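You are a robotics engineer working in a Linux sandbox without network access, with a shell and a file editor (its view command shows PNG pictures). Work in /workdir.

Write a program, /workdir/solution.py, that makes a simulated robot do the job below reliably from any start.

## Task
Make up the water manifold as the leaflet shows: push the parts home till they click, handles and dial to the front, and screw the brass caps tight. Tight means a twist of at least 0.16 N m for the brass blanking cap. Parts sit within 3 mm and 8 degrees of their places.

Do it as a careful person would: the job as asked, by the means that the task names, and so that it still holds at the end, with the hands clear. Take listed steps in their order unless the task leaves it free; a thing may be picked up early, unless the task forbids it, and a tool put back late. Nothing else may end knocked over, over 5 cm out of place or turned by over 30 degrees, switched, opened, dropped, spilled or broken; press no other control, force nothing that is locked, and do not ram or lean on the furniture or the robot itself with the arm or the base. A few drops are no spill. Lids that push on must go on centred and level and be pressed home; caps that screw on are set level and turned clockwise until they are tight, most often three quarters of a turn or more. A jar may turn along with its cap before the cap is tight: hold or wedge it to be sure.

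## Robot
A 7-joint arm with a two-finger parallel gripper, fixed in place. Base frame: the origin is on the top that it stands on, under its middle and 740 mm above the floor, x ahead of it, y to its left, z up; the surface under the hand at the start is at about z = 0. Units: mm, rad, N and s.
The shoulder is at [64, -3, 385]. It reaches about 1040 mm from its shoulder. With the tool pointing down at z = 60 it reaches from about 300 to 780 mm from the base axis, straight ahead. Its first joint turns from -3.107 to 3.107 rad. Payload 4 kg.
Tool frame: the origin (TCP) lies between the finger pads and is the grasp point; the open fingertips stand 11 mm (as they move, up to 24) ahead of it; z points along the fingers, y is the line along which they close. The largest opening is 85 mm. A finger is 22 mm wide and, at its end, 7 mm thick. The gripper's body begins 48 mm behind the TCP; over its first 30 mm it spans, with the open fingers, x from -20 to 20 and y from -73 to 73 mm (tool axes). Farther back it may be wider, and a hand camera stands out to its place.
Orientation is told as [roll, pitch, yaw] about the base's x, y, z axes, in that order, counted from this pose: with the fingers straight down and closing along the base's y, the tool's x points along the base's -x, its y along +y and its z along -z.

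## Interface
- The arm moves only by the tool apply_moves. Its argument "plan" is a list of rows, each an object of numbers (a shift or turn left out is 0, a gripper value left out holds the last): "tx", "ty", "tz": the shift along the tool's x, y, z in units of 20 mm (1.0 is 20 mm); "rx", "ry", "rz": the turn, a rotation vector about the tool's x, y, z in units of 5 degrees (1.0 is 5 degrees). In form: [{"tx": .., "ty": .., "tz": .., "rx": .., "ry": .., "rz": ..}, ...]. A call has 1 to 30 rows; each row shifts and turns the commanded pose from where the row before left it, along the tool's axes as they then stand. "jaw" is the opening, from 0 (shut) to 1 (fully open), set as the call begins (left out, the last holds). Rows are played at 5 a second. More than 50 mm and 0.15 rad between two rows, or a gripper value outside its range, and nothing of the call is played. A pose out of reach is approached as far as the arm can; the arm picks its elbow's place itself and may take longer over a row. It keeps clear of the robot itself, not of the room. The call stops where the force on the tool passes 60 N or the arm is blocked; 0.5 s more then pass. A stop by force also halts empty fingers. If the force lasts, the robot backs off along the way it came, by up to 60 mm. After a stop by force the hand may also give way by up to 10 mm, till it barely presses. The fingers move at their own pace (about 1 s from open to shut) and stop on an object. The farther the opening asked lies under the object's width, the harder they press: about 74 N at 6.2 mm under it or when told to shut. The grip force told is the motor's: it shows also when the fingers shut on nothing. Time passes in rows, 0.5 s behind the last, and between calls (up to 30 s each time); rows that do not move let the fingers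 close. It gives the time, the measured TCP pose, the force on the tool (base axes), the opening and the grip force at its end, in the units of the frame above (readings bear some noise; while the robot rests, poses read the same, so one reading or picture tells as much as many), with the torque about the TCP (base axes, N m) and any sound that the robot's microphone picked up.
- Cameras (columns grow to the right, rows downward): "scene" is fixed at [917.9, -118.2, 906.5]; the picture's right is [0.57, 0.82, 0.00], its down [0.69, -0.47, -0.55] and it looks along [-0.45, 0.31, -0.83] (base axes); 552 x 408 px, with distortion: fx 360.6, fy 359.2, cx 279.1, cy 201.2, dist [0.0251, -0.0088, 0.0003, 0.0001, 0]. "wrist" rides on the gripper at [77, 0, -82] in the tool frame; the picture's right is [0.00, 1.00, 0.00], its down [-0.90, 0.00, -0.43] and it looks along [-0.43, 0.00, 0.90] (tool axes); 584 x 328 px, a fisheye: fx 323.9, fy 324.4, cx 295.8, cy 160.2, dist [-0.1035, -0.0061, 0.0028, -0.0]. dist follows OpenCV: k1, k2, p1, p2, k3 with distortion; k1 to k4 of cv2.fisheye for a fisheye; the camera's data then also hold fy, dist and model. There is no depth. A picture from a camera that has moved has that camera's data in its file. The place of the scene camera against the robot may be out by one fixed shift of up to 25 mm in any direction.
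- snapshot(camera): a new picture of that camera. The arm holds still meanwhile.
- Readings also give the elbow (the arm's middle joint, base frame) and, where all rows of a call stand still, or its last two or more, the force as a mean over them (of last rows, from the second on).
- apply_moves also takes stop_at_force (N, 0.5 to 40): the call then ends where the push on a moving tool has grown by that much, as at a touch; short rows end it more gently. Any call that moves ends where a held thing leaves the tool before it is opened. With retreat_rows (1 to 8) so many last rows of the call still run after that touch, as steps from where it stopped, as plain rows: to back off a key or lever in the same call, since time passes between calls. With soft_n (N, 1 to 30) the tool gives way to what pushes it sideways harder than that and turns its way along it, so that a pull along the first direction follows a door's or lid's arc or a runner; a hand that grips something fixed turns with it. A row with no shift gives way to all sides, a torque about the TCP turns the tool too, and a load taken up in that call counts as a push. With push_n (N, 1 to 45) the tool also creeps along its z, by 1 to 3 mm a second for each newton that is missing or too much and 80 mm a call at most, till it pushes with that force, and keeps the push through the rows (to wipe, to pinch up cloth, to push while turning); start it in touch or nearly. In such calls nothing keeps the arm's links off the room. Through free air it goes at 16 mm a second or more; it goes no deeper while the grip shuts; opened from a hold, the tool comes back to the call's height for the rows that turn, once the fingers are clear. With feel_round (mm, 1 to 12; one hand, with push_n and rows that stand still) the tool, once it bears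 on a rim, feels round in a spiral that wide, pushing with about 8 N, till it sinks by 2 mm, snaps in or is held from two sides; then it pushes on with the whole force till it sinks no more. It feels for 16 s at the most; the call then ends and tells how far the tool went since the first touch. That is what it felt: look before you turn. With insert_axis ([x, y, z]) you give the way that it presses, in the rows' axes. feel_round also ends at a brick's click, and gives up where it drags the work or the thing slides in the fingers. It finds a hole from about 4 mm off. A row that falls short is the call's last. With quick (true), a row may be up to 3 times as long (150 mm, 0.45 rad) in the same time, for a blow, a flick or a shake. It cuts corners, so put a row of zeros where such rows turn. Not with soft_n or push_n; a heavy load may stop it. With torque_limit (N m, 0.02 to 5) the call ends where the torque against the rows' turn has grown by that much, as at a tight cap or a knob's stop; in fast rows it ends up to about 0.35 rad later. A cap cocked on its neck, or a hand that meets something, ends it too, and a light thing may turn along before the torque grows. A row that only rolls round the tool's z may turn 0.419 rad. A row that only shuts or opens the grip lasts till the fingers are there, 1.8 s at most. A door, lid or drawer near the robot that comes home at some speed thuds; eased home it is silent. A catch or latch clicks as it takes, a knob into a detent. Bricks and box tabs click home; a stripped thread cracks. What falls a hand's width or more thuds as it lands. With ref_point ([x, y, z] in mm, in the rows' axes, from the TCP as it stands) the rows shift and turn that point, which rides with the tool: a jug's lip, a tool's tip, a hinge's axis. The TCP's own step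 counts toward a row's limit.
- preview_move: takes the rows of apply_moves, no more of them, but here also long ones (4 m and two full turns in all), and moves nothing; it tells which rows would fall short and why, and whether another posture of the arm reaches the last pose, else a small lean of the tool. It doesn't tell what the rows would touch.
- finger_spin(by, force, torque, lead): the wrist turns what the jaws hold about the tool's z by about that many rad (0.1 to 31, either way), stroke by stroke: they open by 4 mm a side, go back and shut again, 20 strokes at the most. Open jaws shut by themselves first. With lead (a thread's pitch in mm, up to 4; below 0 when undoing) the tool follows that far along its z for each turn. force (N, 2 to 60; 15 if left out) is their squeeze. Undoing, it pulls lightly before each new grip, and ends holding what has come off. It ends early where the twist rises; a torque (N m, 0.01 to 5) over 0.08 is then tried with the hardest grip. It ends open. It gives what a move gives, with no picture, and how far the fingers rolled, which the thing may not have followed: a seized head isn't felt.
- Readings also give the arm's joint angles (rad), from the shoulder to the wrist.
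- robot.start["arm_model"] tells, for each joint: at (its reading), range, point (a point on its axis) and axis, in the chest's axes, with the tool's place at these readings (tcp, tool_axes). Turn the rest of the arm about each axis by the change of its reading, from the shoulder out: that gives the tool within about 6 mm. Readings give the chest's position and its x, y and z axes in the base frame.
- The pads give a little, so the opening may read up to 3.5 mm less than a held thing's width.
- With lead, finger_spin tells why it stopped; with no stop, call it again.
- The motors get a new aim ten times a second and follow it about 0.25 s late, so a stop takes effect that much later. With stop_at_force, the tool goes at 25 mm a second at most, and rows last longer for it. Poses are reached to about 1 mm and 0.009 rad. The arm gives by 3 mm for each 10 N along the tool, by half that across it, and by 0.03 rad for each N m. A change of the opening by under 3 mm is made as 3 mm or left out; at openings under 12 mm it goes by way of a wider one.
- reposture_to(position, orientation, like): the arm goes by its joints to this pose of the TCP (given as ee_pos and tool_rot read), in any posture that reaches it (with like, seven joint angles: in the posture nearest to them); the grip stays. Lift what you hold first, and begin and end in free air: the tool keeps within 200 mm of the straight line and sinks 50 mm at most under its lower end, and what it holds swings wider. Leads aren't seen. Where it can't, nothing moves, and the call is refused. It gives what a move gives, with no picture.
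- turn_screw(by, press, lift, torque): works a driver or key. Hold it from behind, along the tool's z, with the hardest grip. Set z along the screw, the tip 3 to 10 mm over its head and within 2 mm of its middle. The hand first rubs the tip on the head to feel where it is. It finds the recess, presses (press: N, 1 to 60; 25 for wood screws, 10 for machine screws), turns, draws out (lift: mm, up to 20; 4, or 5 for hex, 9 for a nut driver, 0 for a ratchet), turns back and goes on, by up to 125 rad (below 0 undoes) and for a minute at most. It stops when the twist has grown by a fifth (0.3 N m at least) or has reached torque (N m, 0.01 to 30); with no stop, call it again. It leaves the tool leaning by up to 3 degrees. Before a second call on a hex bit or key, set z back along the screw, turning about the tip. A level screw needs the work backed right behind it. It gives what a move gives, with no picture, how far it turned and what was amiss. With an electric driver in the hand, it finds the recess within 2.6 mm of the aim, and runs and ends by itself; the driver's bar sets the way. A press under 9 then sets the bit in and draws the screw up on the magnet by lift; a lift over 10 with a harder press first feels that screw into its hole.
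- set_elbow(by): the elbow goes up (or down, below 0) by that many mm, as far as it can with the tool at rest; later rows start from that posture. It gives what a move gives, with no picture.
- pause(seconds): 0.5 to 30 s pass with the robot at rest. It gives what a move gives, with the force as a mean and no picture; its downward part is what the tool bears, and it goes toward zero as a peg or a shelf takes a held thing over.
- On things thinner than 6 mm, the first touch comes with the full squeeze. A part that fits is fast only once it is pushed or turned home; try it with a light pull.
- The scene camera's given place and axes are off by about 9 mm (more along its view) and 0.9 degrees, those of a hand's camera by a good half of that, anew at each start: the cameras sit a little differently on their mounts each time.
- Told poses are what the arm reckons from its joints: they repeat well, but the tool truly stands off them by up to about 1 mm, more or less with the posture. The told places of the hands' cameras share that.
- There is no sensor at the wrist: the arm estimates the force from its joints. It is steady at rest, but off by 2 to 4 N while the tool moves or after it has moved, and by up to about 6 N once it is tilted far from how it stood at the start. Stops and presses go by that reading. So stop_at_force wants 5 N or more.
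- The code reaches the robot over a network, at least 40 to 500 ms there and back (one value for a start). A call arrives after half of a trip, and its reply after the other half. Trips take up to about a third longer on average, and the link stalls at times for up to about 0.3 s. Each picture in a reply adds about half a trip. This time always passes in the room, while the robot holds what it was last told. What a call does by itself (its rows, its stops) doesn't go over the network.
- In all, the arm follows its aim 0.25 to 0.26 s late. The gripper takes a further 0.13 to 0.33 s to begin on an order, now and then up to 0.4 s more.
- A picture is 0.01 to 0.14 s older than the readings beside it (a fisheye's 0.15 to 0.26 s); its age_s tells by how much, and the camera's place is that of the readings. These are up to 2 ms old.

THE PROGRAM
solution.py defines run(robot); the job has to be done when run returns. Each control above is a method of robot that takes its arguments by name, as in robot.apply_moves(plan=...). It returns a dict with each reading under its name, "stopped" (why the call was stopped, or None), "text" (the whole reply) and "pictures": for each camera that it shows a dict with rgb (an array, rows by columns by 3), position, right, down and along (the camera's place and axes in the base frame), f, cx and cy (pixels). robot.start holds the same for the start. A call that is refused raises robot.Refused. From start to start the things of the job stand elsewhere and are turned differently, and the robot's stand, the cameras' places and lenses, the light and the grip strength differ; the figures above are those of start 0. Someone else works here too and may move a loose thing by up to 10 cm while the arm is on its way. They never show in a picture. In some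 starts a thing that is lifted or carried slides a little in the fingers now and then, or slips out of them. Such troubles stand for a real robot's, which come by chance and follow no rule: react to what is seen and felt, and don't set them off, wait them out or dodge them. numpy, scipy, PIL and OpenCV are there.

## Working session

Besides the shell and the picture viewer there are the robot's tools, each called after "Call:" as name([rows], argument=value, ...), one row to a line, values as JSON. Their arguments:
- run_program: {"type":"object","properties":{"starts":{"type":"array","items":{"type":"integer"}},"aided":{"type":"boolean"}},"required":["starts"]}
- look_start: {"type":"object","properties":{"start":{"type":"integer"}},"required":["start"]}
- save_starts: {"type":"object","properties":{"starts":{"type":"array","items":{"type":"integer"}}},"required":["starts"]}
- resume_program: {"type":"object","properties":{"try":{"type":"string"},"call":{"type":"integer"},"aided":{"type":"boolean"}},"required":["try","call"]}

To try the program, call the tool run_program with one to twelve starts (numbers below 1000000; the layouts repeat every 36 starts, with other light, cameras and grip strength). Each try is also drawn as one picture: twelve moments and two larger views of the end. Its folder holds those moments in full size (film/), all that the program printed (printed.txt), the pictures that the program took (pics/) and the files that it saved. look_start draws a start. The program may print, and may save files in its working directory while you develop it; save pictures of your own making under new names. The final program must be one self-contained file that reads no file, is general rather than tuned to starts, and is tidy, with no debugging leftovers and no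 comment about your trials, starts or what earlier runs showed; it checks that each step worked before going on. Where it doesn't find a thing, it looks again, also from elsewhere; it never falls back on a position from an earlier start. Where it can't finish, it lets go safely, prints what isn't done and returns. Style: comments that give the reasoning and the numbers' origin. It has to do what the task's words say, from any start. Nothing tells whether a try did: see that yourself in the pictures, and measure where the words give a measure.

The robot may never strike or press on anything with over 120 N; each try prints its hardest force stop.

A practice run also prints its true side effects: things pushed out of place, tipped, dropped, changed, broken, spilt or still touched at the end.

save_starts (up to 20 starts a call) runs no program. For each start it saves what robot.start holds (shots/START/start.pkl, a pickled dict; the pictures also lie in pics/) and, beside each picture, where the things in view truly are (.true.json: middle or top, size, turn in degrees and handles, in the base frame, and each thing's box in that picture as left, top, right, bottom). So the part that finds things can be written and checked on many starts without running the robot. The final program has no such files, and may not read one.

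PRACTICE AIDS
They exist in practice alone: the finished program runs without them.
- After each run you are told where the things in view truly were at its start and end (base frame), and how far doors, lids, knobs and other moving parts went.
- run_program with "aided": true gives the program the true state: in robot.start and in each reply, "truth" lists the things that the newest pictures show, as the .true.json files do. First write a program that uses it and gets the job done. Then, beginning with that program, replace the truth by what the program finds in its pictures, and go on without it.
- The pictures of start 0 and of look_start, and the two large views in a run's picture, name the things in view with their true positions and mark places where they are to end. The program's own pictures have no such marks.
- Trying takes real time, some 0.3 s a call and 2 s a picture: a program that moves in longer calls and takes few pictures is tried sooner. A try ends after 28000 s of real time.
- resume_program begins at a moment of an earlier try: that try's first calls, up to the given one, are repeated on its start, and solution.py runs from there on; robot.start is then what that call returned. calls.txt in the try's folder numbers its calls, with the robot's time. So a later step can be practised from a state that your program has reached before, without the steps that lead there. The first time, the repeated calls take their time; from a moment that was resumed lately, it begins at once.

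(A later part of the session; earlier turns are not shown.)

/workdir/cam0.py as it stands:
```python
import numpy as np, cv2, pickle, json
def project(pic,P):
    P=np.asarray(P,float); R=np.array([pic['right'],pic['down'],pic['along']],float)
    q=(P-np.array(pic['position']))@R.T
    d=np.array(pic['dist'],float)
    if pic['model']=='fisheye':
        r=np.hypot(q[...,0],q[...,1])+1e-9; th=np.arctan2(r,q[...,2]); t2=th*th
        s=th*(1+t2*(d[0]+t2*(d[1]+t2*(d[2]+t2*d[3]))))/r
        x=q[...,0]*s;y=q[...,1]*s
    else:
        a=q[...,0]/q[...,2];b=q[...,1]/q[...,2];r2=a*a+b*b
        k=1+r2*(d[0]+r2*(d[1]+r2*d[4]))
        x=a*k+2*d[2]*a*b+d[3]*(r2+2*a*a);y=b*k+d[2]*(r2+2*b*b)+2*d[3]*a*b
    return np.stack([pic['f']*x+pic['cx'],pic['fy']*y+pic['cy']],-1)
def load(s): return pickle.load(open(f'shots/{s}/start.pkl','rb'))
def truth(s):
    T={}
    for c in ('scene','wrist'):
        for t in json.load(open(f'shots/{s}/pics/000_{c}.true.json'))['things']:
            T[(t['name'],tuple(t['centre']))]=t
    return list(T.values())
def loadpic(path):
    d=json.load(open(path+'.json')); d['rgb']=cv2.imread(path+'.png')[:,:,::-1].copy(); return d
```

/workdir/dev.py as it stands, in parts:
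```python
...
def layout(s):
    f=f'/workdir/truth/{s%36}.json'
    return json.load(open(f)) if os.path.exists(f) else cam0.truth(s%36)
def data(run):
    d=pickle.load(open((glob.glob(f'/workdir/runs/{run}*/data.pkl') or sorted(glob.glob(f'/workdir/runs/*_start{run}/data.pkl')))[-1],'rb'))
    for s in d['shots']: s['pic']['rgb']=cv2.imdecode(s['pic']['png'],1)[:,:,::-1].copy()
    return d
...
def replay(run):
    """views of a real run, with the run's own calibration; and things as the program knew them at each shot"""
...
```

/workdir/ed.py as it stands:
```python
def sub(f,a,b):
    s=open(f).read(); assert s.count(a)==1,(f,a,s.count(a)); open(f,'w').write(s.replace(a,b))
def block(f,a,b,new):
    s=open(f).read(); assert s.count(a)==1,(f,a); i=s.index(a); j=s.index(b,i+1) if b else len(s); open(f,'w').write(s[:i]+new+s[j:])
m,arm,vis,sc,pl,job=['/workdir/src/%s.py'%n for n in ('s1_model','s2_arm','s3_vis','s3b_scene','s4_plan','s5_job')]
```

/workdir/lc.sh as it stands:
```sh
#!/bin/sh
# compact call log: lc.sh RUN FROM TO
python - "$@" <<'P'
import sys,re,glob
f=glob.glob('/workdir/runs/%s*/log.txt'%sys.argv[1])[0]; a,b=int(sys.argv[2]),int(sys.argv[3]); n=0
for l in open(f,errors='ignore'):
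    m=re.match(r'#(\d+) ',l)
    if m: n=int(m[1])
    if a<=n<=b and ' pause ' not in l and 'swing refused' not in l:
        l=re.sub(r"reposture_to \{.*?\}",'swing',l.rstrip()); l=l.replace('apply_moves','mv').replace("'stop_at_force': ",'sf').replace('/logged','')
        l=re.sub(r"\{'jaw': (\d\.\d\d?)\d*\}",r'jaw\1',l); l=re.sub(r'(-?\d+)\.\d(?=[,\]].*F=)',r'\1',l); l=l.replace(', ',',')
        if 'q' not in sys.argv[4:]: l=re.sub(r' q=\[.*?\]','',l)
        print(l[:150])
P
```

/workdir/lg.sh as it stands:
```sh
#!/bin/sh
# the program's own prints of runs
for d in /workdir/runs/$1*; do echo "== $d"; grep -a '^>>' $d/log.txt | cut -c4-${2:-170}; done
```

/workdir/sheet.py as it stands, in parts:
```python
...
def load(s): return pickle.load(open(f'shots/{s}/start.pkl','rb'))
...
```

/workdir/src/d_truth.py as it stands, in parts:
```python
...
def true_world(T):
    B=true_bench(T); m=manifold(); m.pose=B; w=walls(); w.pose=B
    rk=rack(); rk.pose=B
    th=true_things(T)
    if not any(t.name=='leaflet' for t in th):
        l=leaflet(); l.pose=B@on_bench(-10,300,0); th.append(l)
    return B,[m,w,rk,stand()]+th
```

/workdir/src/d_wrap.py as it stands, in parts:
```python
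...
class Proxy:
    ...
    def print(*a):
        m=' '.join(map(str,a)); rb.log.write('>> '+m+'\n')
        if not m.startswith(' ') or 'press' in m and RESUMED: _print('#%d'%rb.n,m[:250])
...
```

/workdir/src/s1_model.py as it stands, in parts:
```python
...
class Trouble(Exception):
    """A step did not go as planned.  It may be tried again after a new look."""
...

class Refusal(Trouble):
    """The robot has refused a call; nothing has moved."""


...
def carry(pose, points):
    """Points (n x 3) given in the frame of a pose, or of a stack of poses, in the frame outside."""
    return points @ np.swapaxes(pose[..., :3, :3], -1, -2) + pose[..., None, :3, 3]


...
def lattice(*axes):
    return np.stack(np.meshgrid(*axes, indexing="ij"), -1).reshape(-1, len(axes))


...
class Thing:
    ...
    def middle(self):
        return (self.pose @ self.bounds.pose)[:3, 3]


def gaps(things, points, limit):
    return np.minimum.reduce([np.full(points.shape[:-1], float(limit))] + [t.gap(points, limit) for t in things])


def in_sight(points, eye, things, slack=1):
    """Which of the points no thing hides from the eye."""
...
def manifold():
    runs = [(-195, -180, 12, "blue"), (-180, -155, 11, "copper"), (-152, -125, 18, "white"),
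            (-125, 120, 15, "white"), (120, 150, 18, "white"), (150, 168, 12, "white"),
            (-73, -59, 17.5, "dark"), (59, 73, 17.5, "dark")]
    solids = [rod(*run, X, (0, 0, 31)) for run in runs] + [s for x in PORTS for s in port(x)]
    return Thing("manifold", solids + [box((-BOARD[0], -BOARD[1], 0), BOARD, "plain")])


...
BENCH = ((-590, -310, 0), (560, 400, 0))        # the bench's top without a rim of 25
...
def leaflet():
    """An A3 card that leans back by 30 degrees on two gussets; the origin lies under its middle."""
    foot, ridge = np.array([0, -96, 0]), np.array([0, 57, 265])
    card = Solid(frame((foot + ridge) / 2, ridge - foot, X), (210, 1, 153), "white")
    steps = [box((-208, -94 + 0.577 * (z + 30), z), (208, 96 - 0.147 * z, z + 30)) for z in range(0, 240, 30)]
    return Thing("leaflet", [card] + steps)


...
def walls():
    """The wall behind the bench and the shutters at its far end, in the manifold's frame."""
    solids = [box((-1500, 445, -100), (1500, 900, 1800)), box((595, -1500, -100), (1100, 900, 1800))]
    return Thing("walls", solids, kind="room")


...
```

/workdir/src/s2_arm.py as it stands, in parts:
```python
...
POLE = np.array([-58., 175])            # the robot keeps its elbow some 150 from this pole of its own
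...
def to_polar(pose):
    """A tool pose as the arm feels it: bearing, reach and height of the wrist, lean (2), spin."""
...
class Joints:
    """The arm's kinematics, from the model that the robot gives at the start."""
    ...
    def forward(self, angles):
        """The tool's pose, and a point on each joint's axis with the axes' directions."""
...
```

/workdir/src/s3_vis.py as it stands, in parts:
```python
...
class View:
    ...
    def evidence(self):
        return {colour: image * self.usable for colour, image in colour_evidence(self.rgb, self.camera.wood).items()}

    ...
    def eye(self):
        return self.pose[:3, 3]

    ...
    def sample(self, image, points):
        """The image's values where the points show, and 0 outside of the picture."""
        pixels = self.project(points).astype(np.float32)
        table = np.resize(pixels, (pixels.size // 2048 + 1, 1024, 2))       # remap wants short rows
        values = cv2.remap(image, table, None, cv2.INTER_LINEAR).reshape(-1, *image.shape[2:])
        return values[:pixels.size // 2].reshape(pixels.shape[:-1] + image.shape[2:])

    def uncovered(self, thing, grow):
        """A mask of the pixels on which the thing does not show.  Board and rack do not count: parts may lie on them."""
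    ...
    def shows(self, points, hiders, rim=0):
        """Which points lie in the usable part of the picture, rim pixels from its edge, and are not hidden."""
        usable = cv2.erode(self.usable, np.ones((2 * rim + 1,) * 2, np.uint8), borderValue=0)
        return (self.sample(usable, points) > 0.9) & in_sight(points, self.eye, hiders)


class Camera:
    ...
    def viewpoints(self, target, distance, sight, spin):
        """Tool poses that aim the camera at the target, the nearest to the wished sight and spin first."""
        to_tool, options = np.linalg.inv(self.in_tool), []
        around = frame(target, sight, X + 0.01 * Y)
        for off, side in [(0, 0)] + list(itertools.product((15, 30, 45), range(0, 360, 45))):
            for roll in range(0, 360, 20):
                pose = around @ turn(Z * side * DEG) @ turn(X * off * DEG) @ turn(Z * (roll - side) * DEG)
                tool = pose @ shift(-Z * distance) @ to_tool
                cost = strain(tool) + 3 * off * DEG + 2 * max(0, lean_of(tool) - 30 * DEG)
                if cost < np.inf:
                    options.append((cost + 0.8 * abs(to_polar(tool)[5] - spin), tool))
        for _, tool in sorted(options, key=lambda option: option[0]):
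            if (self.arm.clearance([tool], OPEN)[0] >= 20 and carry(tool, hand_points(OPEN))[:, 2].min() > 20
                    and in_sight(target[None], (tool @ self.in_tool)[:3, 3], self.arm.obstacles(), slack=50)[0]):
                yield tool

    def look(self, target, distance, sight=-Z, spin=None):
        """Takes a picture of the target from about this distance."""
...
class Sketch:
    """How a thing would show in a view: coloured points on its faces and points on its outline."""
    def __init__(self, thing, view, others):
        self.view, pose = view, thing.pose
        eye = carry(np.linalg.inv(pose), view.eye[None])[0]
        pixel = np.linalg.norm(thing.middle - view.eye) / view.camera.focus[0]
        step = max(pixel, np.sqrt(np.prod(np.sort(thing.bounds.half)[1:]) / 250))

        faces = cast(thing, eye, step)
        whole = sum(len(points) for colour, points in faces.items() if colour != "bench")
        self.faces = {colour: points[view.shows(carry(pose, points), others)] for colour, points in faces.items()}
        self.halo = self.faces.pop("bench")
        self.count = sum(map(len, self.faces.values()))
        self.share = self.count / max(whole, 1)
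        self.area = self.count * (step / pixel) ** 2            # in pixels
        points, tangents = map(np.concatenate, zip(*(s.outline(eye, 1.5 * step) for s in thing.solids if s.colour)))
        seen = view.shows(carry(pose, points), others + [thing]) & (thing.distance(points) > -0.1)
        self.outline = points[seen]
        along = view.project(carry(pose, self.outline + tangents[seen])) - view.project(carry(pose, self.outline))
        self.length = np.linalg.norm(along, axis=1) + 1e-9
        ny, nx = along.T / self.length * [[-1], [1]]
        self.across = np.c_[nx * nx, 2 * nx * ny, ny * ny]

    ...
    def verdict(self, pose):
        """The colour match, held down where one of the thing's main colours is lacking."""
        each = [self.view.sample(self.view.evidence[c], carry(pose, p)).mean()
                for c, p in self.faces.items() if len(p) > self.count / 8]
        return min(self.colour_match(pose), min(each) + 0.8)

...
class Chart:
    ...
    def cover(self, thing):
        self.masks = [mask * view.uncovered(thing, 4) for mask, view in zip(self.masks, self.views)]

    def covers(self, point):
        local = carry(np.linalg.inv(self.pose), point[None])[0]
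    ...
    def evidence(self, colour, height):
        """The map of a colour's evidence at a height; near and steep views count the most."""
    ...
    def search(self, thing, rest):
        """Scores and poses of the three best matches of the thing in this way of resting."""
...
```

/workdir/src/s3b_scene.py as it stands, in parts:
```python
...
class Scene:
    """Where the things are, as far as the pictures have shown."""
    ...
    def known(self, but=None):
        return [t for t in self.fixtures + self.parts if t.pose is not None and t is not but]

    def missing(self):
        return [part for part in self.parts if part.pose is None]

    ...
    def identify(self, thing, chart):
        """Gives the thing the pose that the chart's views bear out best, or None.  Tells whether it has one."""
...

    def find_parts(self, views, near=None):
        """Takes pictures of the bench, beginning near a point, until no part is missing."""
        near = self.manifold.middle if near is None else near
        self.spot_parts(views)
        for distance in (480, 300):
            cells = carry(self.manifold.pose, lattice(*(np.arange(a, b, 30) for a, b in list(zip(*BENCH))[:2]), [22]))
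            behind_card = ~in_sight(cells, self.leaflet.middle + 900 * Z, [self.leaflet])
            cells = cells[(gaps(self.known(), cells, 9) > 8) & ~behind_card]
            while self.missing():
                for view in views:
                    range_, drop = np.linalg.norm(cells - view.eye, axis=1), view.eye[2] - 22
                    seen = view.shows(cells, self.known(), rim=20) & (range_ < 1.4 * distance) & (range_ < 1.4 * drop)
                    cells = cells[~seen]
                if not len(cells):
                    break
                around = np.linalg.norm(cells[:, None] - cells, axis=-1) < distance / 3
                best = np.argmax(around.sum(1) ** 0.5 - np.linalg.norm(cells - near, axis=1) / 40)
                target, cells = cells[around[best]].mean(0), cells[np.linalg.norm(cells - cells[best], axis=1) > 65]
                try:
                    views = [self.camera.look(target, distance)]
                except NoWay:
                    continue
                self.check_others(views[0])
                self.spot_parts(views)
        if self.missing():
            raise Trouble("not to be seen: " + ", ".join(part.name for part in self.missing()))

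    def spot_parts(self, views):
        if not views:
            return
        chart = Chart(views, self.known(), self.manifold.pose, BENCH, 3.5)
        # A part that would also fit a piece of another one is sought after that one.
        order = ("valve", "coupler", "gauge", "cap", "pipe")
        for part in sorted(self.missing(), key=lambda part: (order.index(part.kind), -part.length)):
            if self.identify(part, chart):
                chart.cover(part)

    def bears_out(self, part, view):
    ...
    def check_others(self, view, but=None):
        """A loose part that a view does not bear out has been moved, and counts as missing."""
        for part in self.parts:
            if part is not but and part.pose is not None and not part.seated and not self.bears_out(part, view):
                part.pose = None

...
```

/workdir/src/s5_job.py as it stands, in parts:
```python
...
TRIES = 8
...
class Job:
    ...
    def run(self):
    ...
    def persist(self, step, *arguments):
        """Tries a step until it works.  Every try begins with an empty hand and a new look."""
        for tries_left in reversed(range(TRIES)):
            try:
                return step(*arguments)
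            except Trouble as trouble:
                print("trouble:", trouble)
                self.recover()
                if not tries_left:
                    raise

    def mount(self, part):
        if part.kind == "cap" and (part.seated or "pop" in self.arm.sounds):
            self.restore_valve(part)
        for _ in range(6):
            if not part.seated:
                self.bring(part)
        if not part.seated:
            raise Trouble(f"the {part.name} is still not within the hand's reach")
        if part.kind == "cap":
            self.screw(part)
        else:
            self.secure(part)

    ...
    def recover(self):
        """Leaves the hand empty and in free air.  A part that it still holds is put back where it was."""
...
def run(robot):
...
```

View /workdir/runs/063_start213/film.png

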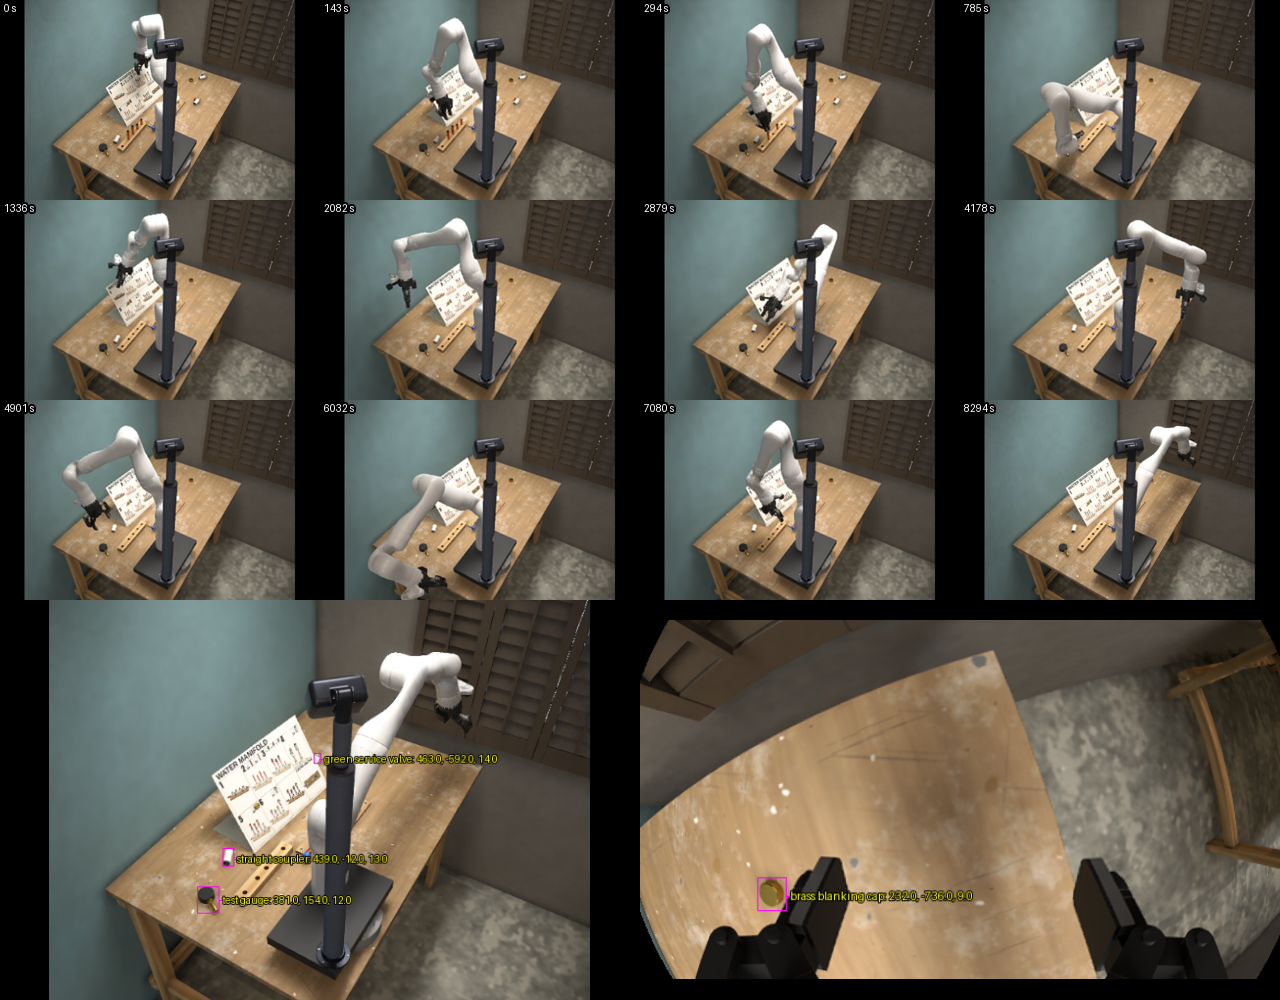

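```bash
cd /workdir; export OMP_NUM_THREADS=1 OPENBLAS_NUM_THREADS=1; cat t66.py; grep -i refus runs/063_start213/calls.txt | head -5 | cut -c1-300; grep -ai "refused" runs/05[5-8]*/log.txt | cut -c1-330 | sed 's/\[.*\]//' | cut -d: -f2- | sed 's/[0-9]\+/N/g' | sort | uniq -c | sort -rn | head; ./lc.sh 063_start213 448 490 q | head -50
```

```text
# standing pipes / odd rests in far and close views
from t56 import *
import sys
def scene(run):
    d,cam,views,world=replay(run)
    def at(i):
        W=world(i); sc=Scene.__new__(Scene); sc.fixtures=W[:4]; sc.parts=W[4:]; _,sc.manifold,sc.rack,sc.leaflet=W[:4]; sc.walls=walls(); sc.walls.pose=sc.manifold.pose
        sc.camera=cam; sc.arm=cam.arm; cam.arm.obstacles=sc.obstacles; sc.mirages=[]; return sc
    return d,views,at
if __name__=='__main__':
  for run,c,first,k in (('057_start38',(258,484,48),10,0),('057_start44',(496,-100,33),None,3),('057_start47',(241,286,61),None,1),('057_start53',(321,232,33),None,1)):
    d,views,at=scene(run); c=np.array(c,float); out=[]
    ii=[i for i in range(len(views)) if d['poses'][i][4+k][1] is None and i>8 and 'find_parts' in views[i].label]
    if k==3: ii=[i for i in ii if d['poses'][i][6][2]]
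    n=0
    for i in ii[:40]:
        sc=at(i); v=views[i]; p=sc.parts[k]
        vis=v.shows(c[None],sc.known(),rim=20)[0]
        if not vis and n>5: continue
        n+=not vis
        sc.identify(p,Chart([v],sc.known(),sc.manifold.pose,BENCH,3.5))
        sl=np.degrees(np.arccos(unit(v.eye-c)[2]))
        out.append('%d:%s%s'%(i,'%.0f/%.0fdeg'%(np.linalg.norm(v.eye-c),sl) if vis else '-', '' if p.pose is None else '=%s%s'%('U' if is_upright(p.pose) else 'L',(p.middle-c).round().astype(int).tolist())))
    print(run,' '.join(out),flush=True)
    530 >>   swing refused N
     24 >> swing refused  reposture_to was refused: it found no way there; nothing moved
#449 snapshot 75 find_parts
#450 1791.8 swing p=[434,-685,379] F=[-1.4,0.2,0.8] w=85.2 q=[-1.1,0.8,-0.0,0.9,-0.2,0.9,-0.0]
#452 snapshot 76 find_parts
#453 1813.2 swing p=[-132,-252,391] F=[-1.1,-0.4,-1.7] w=85.2 q=[-2.2,-0.1,0.1,2.0,-0.0,1.0,-0.0]
#455 snapshot 77 find_parts
#457 1831.9 swing p=[18,-280,387] F=[-0.3,0.1,-1.1] w=85.2 q=[-1.6,-0.1,0.1,2.1,0.1,1.1,-0.3]
#459 1834.0 swing p=[84,-265,385] F=[-1.2,0.1,-2.2] w=85.2 q=[-1.3,-0.2,0.0,2.1,0.1,1.1,-0.4]
>> rows instead of a swing [-1.33,-0.16,0.03,2.08,0.12,1.11,-0.4] [-1.04,-0.18,0.03,2.1,0.17,1.13,-0.54]
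#461 1836.6 mv3  p=[139,-238,384] F=[-0.6,-1.1,-1.2] w=85.2 q=[-1.5,-0.2,-0.4,2.1,0.1,1.1,-0.4]
>> rows instead of a swing [-1.54,-0.18,-0.39,2.09,0.09,1.12,-0.42] [-1.13,-0.2,-0.29,2.12,0.16,1.15,-0.58]
#464 1839.4 mv2  p=[182,-200,385] F=[-0.9,0.2,-1.9] w=85.2 q=[-1.9,-0.3,-0.8,2.1,-0.0,1.1,-0.3]
>> rows instead of a swing [-1.87,-0.32,-0.79,2.11,-0.05,1.13,-0.25] [-0.71,-0.23,-0.19,2.15,0.22,1.18,-0.74]
#466 1841.2 mv2  p=[215,-160,385] F=[0.7,-0.7,-0.9] w=85.2 q=[-1.7,-0.4,-0.8,2.1,-0.1,1.2,-0.2]
>> rows instead of a swing [-1.74,-0.41,-0.83,2.13,-0.09,1.15,-0.22] [-0.82,-0.34,-0.42,2.17,0.13,1.19,-0.64]
#468 1842.9 mv2  p=[226,-111,394] F=[-0.2,-0.1,-2.5] w=85.2 q=[-1.6,-0.6,-0.7,2.2,-0.2,1.2,-0.1]
>> rows instead of a swing [-1.56,-0.56,-0.72,2.16,-0.18,1.21,-0.08] [0.11,-0.27,0.0,2.2,0.36,1.23,-1.06]
#469 1844.2 mv2  p=[250,-79,387] F=[-0.3,-1.4,-1.6] w=85.2 q=[-1.5,-0.6,-0.8,2.2,-0.2,1.2,-0.0]
#471 snapshot 78 find_parts
#472 1867.6 swing p=[262,-71,366] F=[-0.6,-1.1,-0.8] w=85.2 q=[-1.5,-0.6,-0.9,2.2,-0.2,1.1,-0.1]
#473 1869.1 swing p=[274,-62,345] F=[-0.5,-0.4,-0.7] w=85.2 q=[-1.6,-0.7,-1.0,2.3,-0.3,1.1,-0.1]
#474 1870.5 swing p=[284,-52,324] F=[-0.3,-1.3,0.3] w=85.2 q=[-1.6,-0.7,-1.1,2.3,-0.4,1.0,-0.2]
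#475 1871.8 swing p=[295,-40,303] F=[-0.6,-1.6,-0.8] w=85.2 q=[-1.6,-0.7,-1.2,2.3,-0.4,0.9,-0.3]
#476 1873.1 swing p=[305,-29,282] F=[-0.7,-0.2,0.8] w=85.2 q=[-1.7,-0.7,-1.3,2.3,-0.5,0.9,-0.3]
#477 1874.5 swing p=[314,-16,261] F=[-0.3,0.3,1.4] w=85.2 q=[-1.7,-0.8,-1.4,2.3,-0.6,0.9,-0.3]
#478 1875.8 swing p=[323,-2,240] F=[-0.4,-0.7,-0.5] w=85.2 q=[-1.7,-0.9,-1.5,2.3,-0.7,0.8,-0.4]
#479 1877.2 swing p=[331,11,219] F=[-1.2,-0.9,-0.9] w=85.2 q=[-1.7,-0.9,-1.5,2.3,-0.8,0.8,-0.4]
#480 1878.5 swing p=[337,26,198] F=[-0.7,0.1,-0.3] w=85.2 q=[-1.7,-1.0,-1.6,2.3,-0.9,0.8,-0.5]
#481 1879.8 swing p=[343,43,177] F=[-0.9,-1.5,-0.5] w=85.2 q=[-1.7,-1.0,-1.7,2.3,-1.0,0.8,-0.5]
#482 1881.1 swing p=[349,58,156] F=[-0.9,-0.3,-0.9] w=85.2 q=[-1.7,-1.1,-1.7,2.3,-1.0,0.8,-0.6]
#483 1882.4 swing p=[353,76,136] F=[0.1,-0.9,0.7] w=85.2 q=[-1.7,-1.2,-1.8,2.3,-1.1,0.8,-0.7]
#485 snapshot 79 look_aslant
#486 1900.4 swing p=[348,80,130] F=[0.1,-0.6,-0.9] w=85.2 q=[-1.6,-1.2,-1.8,2.3,-1.1,0.8,-0.6]
#487 1901.7 swing p=[343,83,126] F=[-0.8,0.4,0.1] w=85.2 q=[-1.6,-1.2,-1.8,2.3,-1.1,0.7,-0.6]
#488 1902.9 swing p=[339,88,122] F=[-0.7,0.9,-0.3] w=85.2 q=[-1.5,-1.3,-1.8,2.3,-1.0,0.7,-0.6]
#489 1904.1 swing p=[336,92,119] F=[-0.4,0.0,0.2] w=85.2 q=[-1.4,-1.3,-1.9,2.3,-1.0,0.7,-0.5]
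```

```bash
cd /workdir; export OMP_NUM_THREADS=1 OPENBLAS_NUM_THREADS=1; cat > t80.py <<'E'
from dev import *
import re
st=cam0.load(0); J=Joints(st)
def dist(q): return np.linalg.norm(J.forward(np.array(q))[1][3,:2]-POLE)
ok=[];bad=[]
for f in sorted(glob.glob('runs/059*/log.txt')+glob.glob('runs/06[23]*/log.txt')):
    for l in open(f,errors='ignore'):
        m=re.search(r"'like': (\[.*?\])",l)
        if m: ok.append((round(dist(eval(m[1]))),f[5:17]))
        m=re.search(r"rows instead of a swing (\[.*?\]) (\[.*?\])",l)
        if m: bad.append((f[5:17],round(dist(eval(m[1]))),round(dist(eval(m[2]))),m[2]))
ok.sort(); print(ok[:40],len(ok)); print(np.histogram([o[0] for o in ok],[0,130,140,150,160,170,180,200,1000])[0])
seen={}
for b in bad:
    seen[b[0]]=seen.get(b[0],0)+1
    if seen[b[0]]<7: print(b)
E
python t80.py
```

```text
[(94, '063_start213'), (119, '063_start213'), (120, '063_start213'), (134, '059_start207'), (134, '059_start207'), (134, '063_start213'), (143, '063_start213'), (147, '059_start207'), (147, '059_start207'), (149, '063_start213'), (149, '063_start213'), (152, '059_start207'), (152, '059_start207'), (152, '059_start207'), (152, '059_start207'), (154, '059_start207'), (156, '062_start143'), (159, '059_start207'), (159, '063_start213'), (160, '059_start207'), (160, '062_start143'), (162, '062_start143'), (163, '062_start143'), (163, '062_start143'), (163, '062_start205'), (163, '063_start213'), (163, '063_start213'), (164, '059_start204'), (165, '063_start213'), (165, '063_start213'), (166, '059_start207'), (166, '062_start143'), (166, '063_start213'), (167, '059_start207'), (167, '059_start207'), (167, '062_start128'), (167, '062_start128'), (167, '062_start143'), (167, '063_start213'), (167, '063_start213')] 8363
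[   3    3    5    8   26   44  176 8098]
('059_start200', 171, 167, '[-0.16, -0.23, 0.0, 2.3, 0.24, 0.67, -0.51]')
('059_start206', 549, 551, '[-0.58, 0.97, 0.55, 1.37, -1.33, -0.04, -0.85]')
('059_start207', 155, 155, '[-1.54, -0.16, 0.08, 2.08, -0.22, 1.12, 0.73]')
('059_start207', 161, 164, '[-1.8, -0.18, -0.02, 2.1, -0.23, 1.14, 0.77]')
('059_start207', 165, 170, '[-1.92, -0.2, 0.0, 2.11, -0.22, 1.14, 0.77]')
('059_start207', 151, 135, '[-1.11, -0.18, -0.05, 2.19, -0.38, 1.47, 2.06]')
('059_start207', 139, 136, '[-1.42, -0.2, -0.13, 2.19, -0.41, 1.47, 2.09]')
('059_start207', 128, 93, '[-1.01, -0.29, 0.35, 2.22, -0.35, 1.39, 1.91]')
('062_start128', 172, 164, '[-0.17, -0.24, 0.0, 2.3, 0.23, 0.67, -0.49]')
('062_start143', 168, 146, '[-0.34, -0.27, 0.73, 2.12, 0.41, 1.66, 1.55]')
('062_start143', 155, 186, '[-0.09, -0.52, 1.07, 2.21, 0.42, 1.75, 2.46]')
('062_start143', 159, 150, '[-0.4, -0.21, -0.02, 2.25, 0.36, 1.35, -1.62]')
('062_start143', 161, 163, '[-0.64, -0.13, -0.01, 2.1, -0.33, 1.3, 1.5]')
('062_start143', 165, 165, '[-0.59, -0.13, 0.0, 2.1, -0.3, 1.35, 1.52]')
('063_start213', 148, 136, '[-1.04, -0.18, 0.03, 2.1, 0.17, 1.13, -0.54]')
('063_start213', 147, 126, '[-1.13, -0.2, -0.29, 2.12, 0.16, 1.15, -0.58]')
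('063_start213', 157, 123, '[-0.71, -0.23, -0.19, 2.15, 0.22, 1.18, -0.74]')
('063_start213', 140, 76, '[-0.82, -0.34, -0.42, 2.17, 0.13, 1.19, -0.64]')
('063_start213', 120, 193, '[0.11, -0.27, 0.0, 2.2, 0.36, 1.23, -1.06]')
('063_start213', 234, 233, '[-1.43, -1.32, -1.86, 2.27, -1.01, 0.67, -0.54]')
('063_start220', 206, 195, '[1.12, 0.14, -0.35, 1.34, 0.4, 1.4, -0.93]')
('063_start220', 202, 195, '[1.11, 0.14, -0.35, 1.34, 0.4, 1.4, -0.93]')
```

```bash
cd /workdir; export OMP_NUM_THREADS=1 OPENBLAS_NUM_THREADS=1; cat > t81.py <<'E'
# replays the survey's spot_parts of un-aided runs; prints the verdict's ingredients for true and false finds
from dev import *
import resource,dev
from multiprocessing import Pool
G=Scene.identify.__globals__
def scene(run):
    d,cam,views,world=replay(run)
    def at(i):
        W=world(i); sc=Scene.__new__(Scene); sc.fixtures=W[:4]; sc.parts=W[4:]; _,sc.manifold,sc.rack,sc.leaflet=W[:4]; sc.walls=walls(); sc.walls.pose=sc.manifold.pose
        sc.camera=cam; sc.arm=cam.arm; cam.arm.obstacles=sc.obstacles; sc.mirages=[]; return sc
    return d,views,at
def one(run):
    d,views,at=scene(run); n=next(i for i in range(len(views)) if any(p[1] is not None for p in d['poses'][i][4:]))
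    sc=at(n); W=true_world(layout(int(run.split('start')[1])))[1]
    for p in sc.parts: p.pose=None
    m0=resource.getrusage(0).ru_maxrss//1000
    sc.spot_parts(views[:n]); out=[]
    for p in sc.parts:
        if p.pose is None: out.append(p.name+' -'); continue
        e=min(np.linalg.norm(t.middle-p.middle) for t in W if t.name==p.name)
        if p.kind in('valve','coupler') or e>15:
            others=sc.known(but=p); vs=[v for v in views[:n] if v.shows(p.middle[None],others)[0]] or views[:n]
            vs=sorted(vs,key=lambda v:np.linalg.norm(v.eye-p.middle))[:3]; S=[s for s in(Sketch(p,v,others) for v in vs) if s.count>8 and s.share>.25]
            s=max(S,key=lambda s:s.area)
            out.append(('FALSE ' if e>15 else '')+p.name.split()[0]+':'+','.join('%s%d/%.1f'%(c[0],100*len(q)/s.count,s.view.sample(s.view.evidence[c],carry(p.pose,q)).mean()) for c,q in s.faces.items() if len(q) and c!='white'))
    return run,m0,resource.getrusage(0).ru_maxrss//1000,' | '.join(out)
if __name__=='__main__':
    for r in Pool(2,maxtasksperchild=1).imap(one,[f.split('/')[-2] for p in sys.argv[1:] for f in sorted(glob.glob('/workdir/runs/%s*/data.pkl'%p))]): print(*r,flush=True)
E
timeout 570 python t81.py 063
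```

```text
063_start213 764 1032 blue:b21/0.1,b7/-1.0,d14/0.7 | red:d13/0.6,r5/0.9 | FALSE green:d40/1.0,g3/-1.0 | coupler -
063_start214 193 462 blue:b21/0.6,b6/-0.8,d16/0.9 | red:b5/-1.0,d19/0.9,r18/0.8 | green:b8/-1.0,d12/0.8,g21/0.5 | coupler:d17/0.7
063_start215 198 504 blue:b18/0.6,b10/0.7,d5/0.8 | red:b7/0.4,d14/0.9,r19/0.7 | green:b12/0.9,g19/0.9 | coupler:d6/0.7
063_start216 237 509 blue:b22/0.6,b12/0.3 | red:b13/0.7,r29/0.8 | green:b9/0.4,d4/1.0,g22/0.6 | coupler:d20/0.8
063_start217 188 500 blue:b22/0.8,b8/0.6,d8/0.9 | red:b8/0.3,d11/0.9,r21/0.7 | green:b14/0.7,d0/-0.1,g21/0.8 | coupler:d14/0.7 | cap -
063_start218 214 497 blue:b25/0.8,b13/0.5,d2/-0.2 | red:b12/0.4,d1/-0.1,r21/0.8 | green:b12/0.7,d1/0.5,g17/0.7 | coupler:d9/0.3
063_start219 187 470 blue:b22/0.7,b8/0.4,d9/0.8 | red valve - | green:b13/0.7,g21/0.8 | coupler:d12/0.4
063_start220 207 478 blue:b21/0.5,b7/0.5,d12/0.8 | red:b6/-0.5,d16/0.9,r18/0.6 | green:b9/0.4,d9/0.7,g19/0.7 | coupler:d17/0.6
063_start221 282 560 blue:b19/0.7,b12/0.8,d3/-0.1 | red:b13/0.8,d1/-0.1,r22/0.8 | green:b11/0.8,d2/-0.0,g22/0.7 | coupler:d11/0.5
063_start222 185 460 blue:b27/0.7,b13/0.6,d0/0.2 | red:b8/0.4,d10/0.8,r19/0.7 | green:b12/0.5,d3/0.6,g17/0.8 | coupler:d9/0.7
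063_start223 190 485 blue:b18/0.7,b10/0.4,d6/0.6 | red:b9/0.4,d6/0.5,r22/0.7 | green:b14/0.6,g24/0.7 | coupler:d8/0.2
```

```bash
cd /workdir; export OMP_NUM_THREADS=1 OPENBLAS_NUM_THREADS=1
python - <<'E'
from ed import *
sub(vis,'''        self.area = self.count * (step / pixel) ** 2            # in pixels
''','''        self.area = self.count * (step / pixel) ** 2            # in pixels
        # A valve is told from the other white parts by its own colour, however little of that shows.
        self.main_colours = [colour for colour, points in self.faces.items()
                             if len(points) > (0 if thing.name == colour + " valve" else self.count / 8)]
''')
sub(vis,'''        each = [self.view.sample(self.view.evidence[c], carry(pose, p)).mean()
                for c, p in self.faces.items() if len(p) > self.count / 8]
''','''        each = [self.view.sample(self.view.evidence[c], carry(pose, self.faces[c])).mean() for c in self.main_colours]
''')
sub(vis,'''        self.masks = [mask * view.uncovered(thing, 4) for mask, view in zip(self.masks, self.views)]
''','''        self.masks = [mask * view.uncovered(thing, 4) for mask, view in zip(self.masks, self.views)]
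        self.tables.clear()
''')
sub(vis,'''                if cost < np.inf:
                    options.append((cost + 0.8 * abs(to_polar(tool)[5] - spin), tool))
''','''                if cost < np.inf:
                    # A high wrist near the robot's axis leans the elbow back to where it cannot pass the pole.
                    _, reach, height, _, _, own_spin = to_polar(tool)
                    cost += max(0, min(height - 40, 275) - reach) / 15
                    options.append((cost + 0.8 * abs(own_spin - spin), tool))
''')
block(sc,"    def find_parts(self, views, near=None):","    def spot_parts(",'''    def find_parts(self, views, near=None):
        """Finds the missing parts in these views, or else in new ones from afar and at last from nearer by."""
        self.spot_parts(views)
        for distance in (480, 300):
            self.search_bench(views, self.manifold.middle if near is None else near, distance)
            lost, views = self.missing(), []
            if not lost:
                return
            # A part that has been taken for another one hides the true one, so all are sought anew.
            for part in self.parts:
                if not part.seated:
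                    part.pose = None
        raise Trouble("not to be seen: " + ", ".join(part.name for part in lost))

    def search_bench(self, views, near, distance):
        """Takes pictures of what the views have not shown, beginning near a point, until no part is missing."""
        cells = carry(self.manifold.pose, lattice(*(np.arange(a, b, 30) for a, b in list(zip(*BENCH))[:2]), [22]))
        behind_card = ~in_sight(cells, self.leaflet.middle + 900 * Z, [self.leaflet])
        cells = cells[(gaps(self.known(), cells, 9) > 8) & ~behind_card]
        while self.missing():
            for view in views:
                range_, drop = np.linalg.norm(cells - view.eye, axis=1), view.eye[2] - 22
                seen = view.shows(cells, self.known(), rim=20) & (range_ < 1.4 * distance) & (range_ < 1.4 * drop)
                cells = cells[~seen]
            if not len(cells):
                return
            around = np.linalg.norm(cells[:, None] - cells, axis=-1) < distance / 3
            best = np.argmax(around.sum(1) ** 0.5 - np.linalg.norm(cells - near, axis=1) / 40)
            target, cells = cells[around[best]].mean(0), cells[np.linalg.norm(cells - cells[best], axis=1) > 65]
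            try:
                views = [self.camera.look(target, distance)]
            except NoWay:
                continue
            self.check_others(views[0])
            self.spot_parts(views)

''')
E
grep -n "Thing(part.name\|Thing(thing.name" src/s3*.py; timeout 570 python t81.py 063_start213 063_start214 063_start217 059_start20[0-5]
```

```text
src/s3_vis.py:133:        free = np.isinf(Thing(thing.name, solids, thing.pose).entry(self.eye, rays.reshape(-1, 3), grow))
src/s3b_scene.py:187:        seen = Thing(part.name, part.solids, part.pose)
063_start213 764 977 blue:b21/0.1,b7/-1.0,d14/0.7 | red:d13/0.6,r5/0.9 | green valve - | coupler:d15/0.8
063_start214 193 409 blue:b21/0.6,b6/-0.8,d16/0.9 | red:b5/-1.0,d19/0.9,r18/0.8 | green:b8/-1.0,d12/0.8,g21/0.5 | coupler:d17/0.7
063_start217 188 429 blue:b22/0.8,b8/0.6,d8/0.9 | red:b8/0.3,d11/0.9,r21/0.7 | green:b14/0.7,d0/-0.1,g21/0.8 | coupler:d14/0.7 | cap -
059_start200 188 436 blue:b16/0.7,b12/0.6,d2/0.2 | red:b7/0.1,d13/0.9,r21/0.6 | green:b4/0.5,d1/-0.4,g8/0.8 | coupler:d9/-0.1
059_start201 192 426 blue valve - | red:b13/0.5,d0/-0.8,r26/0.8 | green:b16/0.4,g32/0.7 | coupler:d10/0.2
059_start202 178 412 blue:b23/0.5,b5/-1.0,d18/1.0 | red:b13/0.8,d1/-0.2,r17/0.9 | green:b12/0.6,d1/0.1,g29/0.7 | coupler:d16/0.5
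059_start203 173 426 blue:b24/0.5,b13/0.1 | red:b10/0.2,d7/0.4,r17/0.6 | green:b12/0.7,d3/0.8,g17/0.8 | coupler:d11/0.5
059_start204 205 452 blue:b18/0.6,b13/0.1,d2/0.1 | red:b14/0.3,d0/0.8,r20/0.6 | green:b8/0.4,d8/0.7,g22/0.6 | coupler:d21/0.7 | gauge -
059_start205 167 409 blue:b26/0.9,b18/0.6 | red:b8/-0.4,d11/0.6,r25/0.7 | green:b8/0.4,d10/0.8,g20/0.6 | coupler:d19/0.7
```

```bash
cd /workdir; export OMP_NUM_THREADS=1 OPENBLAS_NUM_THREADS=1
python - <<'E'
from ed import *
sub(m,'''class Refusal(Trouble):''','''class Lost(Trouble):
    """A part has not turned up in a search of the whole bench."""


class Refusal(Trouble):''')
sub(sc,'raise Trouble("not to be seen: "','raise Lost("not to be seen: "')
block(job,"        for tries_left in reversed(range(TRIES)):","    def mount(",'''        tries_left = TRIES
        while True:
            try:
                return step(*arguments)
            except Trouble as trouble:
                print("trouble:", trouble)
                self.recover()
                # A long search that has failed is not worth repeating as often.
                tries_left -= 3 if isinstance(trouble, Lost) else 1
                if tries_left <= 0:
                    raise

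''')
E
./lc.sh 063_start221 440 490 | cut -c1-170; ./lc.sh 063_start220 244 292; ./lg.sh 063 | grep -a "touched\|feel_round\|cap at\|==" | cut -c1-120 | head -70
```

```text
#440 snapshot 49 find_parts
#441 1270.2 swing p=[346,-397,127] F=[-0.5,1.1,-0.8] w=84.8
#443 snapshot 50 look_aslant
#444 1283.8 mv1 jaw0.54 p=[346,-397,127] F=[-0.5,1.2,-0.7] w=46.1
#445 1288.5 swing p=[315,-399,127] F=[0.6,2.7,-0.3] w=46.1
#446 1290.5 swing p=[310,-402,126] F=[1.1,3.6,1.4] w=46.1
#447 1292.6 swing p=[308,-403,144] F=[1.7,2.4,1.5] w=46.1
#448 1294.1 swing p=[306,-406,146] F=[2.3,1.9,1.8] w=46.1
#449 1295.9 swing p=[304,-408,147] F=[2.6,2.2,-0.1] w=46.1
#450 1300.3 swing p=[302,-410,150] F=[2.7,2.5,0.5] w=46.1
#451 1304.1 swing p=[295,-422,159] F=[2.2,2.8,1.7] w=46.1
#452 1305.5 mv2  p=[295,-421,106] F=[2.9,1.8,0.9] w=46.1
#454 snapshot 51 pick
#455 1312.5 mv16 {sf9} p=[334,-429,38] F=[1.9,3.5,1.4] w=46.1
#456 1314.1 mv4 {sf9} p=[340,-430,29] F=[2.5,3.1,2.0] w=46.1
#457 1316.0 mv1 jaw0.0 p=[340,-430,28] F=[2.4,2.9,2.1] w=26.5
#458 1318.1 mv6 {sf25} p=[340,-430,58] F=[2.9,3.0,1.4] w=25.6
#459 1319.5 mv1  p=[340,-429,76] F=[2.6,3.0,0.2] w=25.6
#461 1325.3 swing p=[325,-467,135] F=[3.6,3.0,2.2] w=25.6
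#462 1330.7 swing p=[200,-426,185] F=[5.7,0.9,4.2] w=25.6
#463 1331.7 mv1  p=[200,-426,167] F=[4.3,1.3,3.9] w=25.6
#464 1333.1 mv3 {sf7} p=[200,-426,159] F=[5.3,1.3,4.2] w=25.6
#465 1334.5 mv3 {sf7} p=[200,-426,152] F=[5.5,0.7,4.3] w=25.6
#466 1336.1 mv8 {sf7} p=[200,-426,150] F=[4.8,0.1,3.4] w=25.6  stopped in row 4: the force on the tool changed by as much as was asked; the commanded 
>>   touched at [ 0.3  0.2 27.4] [4.8 0.1 3.4]
#467 1353.8 mv5 {'push_n': 10,'feel_round': 6,'insert_axis': [0.8659266112878228,0.0010003414822994938,0.5001700742552545]} p=[202,-432,143] F=[5.0,0.
>>   feel_round stopped in row 5: the held thing left the tool; the commanded pose is now the measured one [ 2.1 -6.6 20.7]
#468 1354.9 mv1  p=[202,-432,174] F=[4.8,0.6,4.7] w=0.0
>> trouble: the coupler does not go onto its seat
#469 1356.4 mv1 jaw0.15 p=[202,-433,173] F=[5.0,0.9,4.7] w=12.7
#470 1358.2 mv3  p=[201,-432,224] F=[5.7,1.2,3.3] w=12.7
#471 1361.0 mv1 jaw1.0 p=[202,-432,223] F=[5.7,1.6,3.2] w=85.3
#472 1364.0 swing p=[358,-324,333] F=[0.8,-0.8,1.0] w=85.3
#473 1367.2 swing p=[483,-192,554] F=[1.1,2.0,-0.9] w=85.3
#475 snapshot 52 measure_leaflet
#476 1372.0 swing p=[494,-433,553] F=[1.5,3.0,-0.8] w=85.3
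#478 snapshot 53 measure_leaflet
#479 1380.9 swing p=[164,-394,396] F=[1.0,1.7,-2.0] w=85.3
#481 snapshot 54 find_parts
#482 1391.0 swing p=[401,-480,127] F=[-0.2,2.0,-1.9] w=85.3
#484 snapshot 55 look_aslant
#485 1423.9 mv1 jaw0.89 p=[401,-480,127] F=[-0.1,2.4,-1.3] w=76.4
#486 1430.5 swing p=[315,-449,47] F=[1.3,1.5,0.5] w=76.4
#487 1437.0 swing p=[330,-518,87] F=[3.8,2.5,1.8] w=76.4
#489 snapshot 56 pick
#490 1444.9 mv16 {sf9} p=[387,-515,32] F=[2.9,2.9,3.0] w=76.4
#244 686.0 swing p=[598,20,68] F=[-1.9,-1.1,0.0] w=57.2  the held thing left the tool; the commanded pose is now the measured one
>> trouble: the held thing left the tool; the commanded pose is now the measured one
#245 688.2 mv1 jaw0.82 p=[598,21,68] F=[-1.9,-1.4,1.2] w=69.9
#246 689.8 mv3  p=[598,21,118] F=[0.1,-2.5,0.6] w=69.9
#247 691.4 mv2  p=[598,21,154] F=[-1.0,-1.6,-0.2] w=69.9
#248 693.0 mv1 jaw1.0 p=[598,21,154] F=[-0.9,-1.6,0.0] w=85.3
#249 695.9 swing p=[484,300,349] F=[-0.7,-2.7,-0.6] w=85.3
#251 698.2 swing p=[368,388,449] F=[-0.9,-0.2,-0.6] w=85.3
#253 700.1 swing p=[302,414,501] F=[-0.9,-0.7,0.0] w=85.3
>> rows instead of a swing [0.96,0.27,-0.29,1.28,0.28,1.43,-0.88] [1.12,0.14,-0.35,1.34,0.4,1.4,-0.93]
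#255 702.3 mv3  p=[232,428,555] F=[-1.0,-1.5,0.0] w=85.3
#257 snapshot 28 measure_leaflet
#258 706.9 swing p=[467,474,554] F=[-0.7,-1.7,-0.1] w=85.3
#260 snapshot 29 measure_leaflet
#261 716.8 swing p=[579,44,396] F=[-0.4,-1.1,-0.9] w=85.3
#263 snapshot 30 find_parts
#264 738.3 swing p=[587,59,127] F=[-0.9,-0.5,-0.5] w=85.3
#266 snapshot 31 look_aslant
#267 757.1 mv1 jaw0.71 p=[587,59,128] F=[-0.3,-0.5,-0.1] w=61.1
#268 763.4 swing p=[559,-19,82] F=[-0.1,0.1,0.7] w=61.1
#270 snapshot 32 pick
#271 769.7 mv16 {sf9} p=[600,24,32] F=[-1.3,-0.7,-0.2] w=61.1
#272 771.4 mv4 {sf9} p=[606,29,24] F=[-0.8,-0.5,0.6] w=61.1
#273 773.5 mv1 jaw0.0 p=[606,30,24] F=[-1.1,-0.7,0.8] w=32.0
#274 775.2 mv1 jaw0.71 p=[606,30,24] F=[-0.8,-0.9,0.6] w=61.6
#275 776.8 mv3  p=[559,-19,82] F=[-0.9,0.3,-1.7] w=61.6
>> trouble: the jaws closed to 32 mm,which is not the red valve
#276 778.2 mv3  p=[559,-19,132] F=[-0.3,0.6,-0.3] w=61.6
#277 780.9 mv1 jaw1.0 p=[559,-19,132] F=[-0.5,0.5,-0.3] w=85.3
#278 785.2 swing p=[614,-209,83] F=[0.4,-1.2,0.4] w=85.3
#279 789.4 swing p=[604,9,128] F=[-1.8,-1.9,0.0] w=85.3
#281 snapshot 33 look_aslant
#282 811.7 swing p=[642,-27,112] F=[-0.7,-0.1,0.2] w=85.3
#284 snapshot 34 side_looks
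#285 819.6 swing p=[587,36,65] F=[-1.6,-1.7,1.0] w=85.3
#286 824.2 swing p=[547,65,112] F=[-1.1,-1.2,-0.3] w=85.3
#288 snapshot 35 side_looks
>>   sides red valve [617.9  43.   20. ] [-0.7  -0.72  0.  ] [ 0. -0. -1.]
#289 857.5 mv1 jaw0.55 p=[546,64,112] F=[-1.1,-1.4,-0.2] w=47.3
#290 860.9 swing p=[606,71,114] F=[-1.0,0.2,0.8] w=47.3
#291 864.3 swing p=[578,2,100] F=[-1.3,1.5,-0.2] w=47.3
== /workdir/runs/063_start212
== /workdir/runs/063_start213
== /workdir/runs/063_start214
  cap at [ 0.3 -0.2 -6.9] colour 0.81 edge 0.73
  cap at [ 0.1 -0.1 -7.5] colour 0.86 edge 0.77
  cap at [ 0.3 -0.1 -7.9] colour 0.87 edge 0.78
== /workdir/runs/063_start215
  touched at [ 0.2 -0.7 23.5] [ 2.3  0.3 -3.9]
  feel_round None [ 0.7 -2.5  1.7]
  cap at [-0.2  0.5 -7.2] colour 0.81 edge 0.79
  cap at [-0.2  0.4 -6.7] colour 0.78 edge 0.72
  cap at [-0.3  0.4 -7.1] colour 0.85 edge 0.75
== /workdir/runs/063_start216
  cap at [ 0.4  0.3 -7. ] colour 0.84 edge 0.80
  cap at [ 0.3  0.3 -6.6] colour 0.86 edge 0.82
  cap at [ 0.4  0.7 -6.5] colour 0.87 edge 0.84
== /workdir/runs/063_start217
  touched at [ 1.1  0.2 14. ] [0.7 1.6 0.3]
  feel_round None [1.9 1.3 0.2]
  cap at [ 0.4  0.1 -6.7] colour 0.79 edge 0.75
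  cap at [ 0.2  0.3 -7.2] colour 0.79 edge 0.75
  cap at [ 0.3  0.2 -7.4] colour 0.89 edge 0.73
== /workdir/runs/063_start218
  touched at [-0.4  0.3 22.9] [-0.8  0.3 -1.5]
  feel_round stopped in row 5: it sank and bears again, or is held from two sides; the commanded pose is now the measure
  cap at [-0.1  1.1 -8. ] colour 0.80 edge 0.71
  cap at [-0.5  1.1 -6.8] colour 0.76 edge 0.69
  cap at [ 0.   1.1 -7.6] colour 0.85 edge 0.70
== /workdir/runs/063_start219
  cap at [ 0.4  0.6 -7.3] colour 0.53 edge 0.65
  cap at [ 0.8  1.  -6.7] colour 0.80 edge 0.74
  cap at [ 0.2  0.4 -7.5] colour 0.61 edge 0.64
== /workdir/runs/063_start220
  cap at [ 0.5  0.7 -6.5] colour 0.84 edge 0.80
  cap at [ 0.1  0.4 -6.6] colour 0.86 edge 0.83
  cap at [ 0.5  0.9 -7.2] colour 0.88 edge 0.79
== /workdir/runs/063_start221
  touched at [ 0.3  0.2 27.4] [4.8 0.1 3.4]
  feel_round stopped in row 5: the held thing left the tool; the commanded pose is now the measured one [ 2.1 -6.6 20.7]
  cap at [ 0.2 -0.4 -7.1] colour 0.79 edge 0.74
  cap at [ 0.1 -0.5 -6.2] colour 0.87 edge 0.84
  cap at [ 0.4 -0.3 -7.4] colour 0.88 edge 0.84
== /workdir/runs/063_start222
  cap at [ 0.4  0.2 -7.5] colour 0.86 edge 0.79
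  cap at [ 0.2  0.2 -7.6] colour 0.84 edge 0.73
  cap at [ 0.3 -0.2 -7.6] colour 0.86 edge 0.82
== /workdir/runs/063_start223
  cap at [ 0.4  0.8 -6.4] colour 0.83 edge 0.74
  cap at [ 0.1  0.6 -6.7] colour 0.85 edge 0.76
  cap at [ 0.1  0.6 -6.9] colour 0.87 edge 0.72
```

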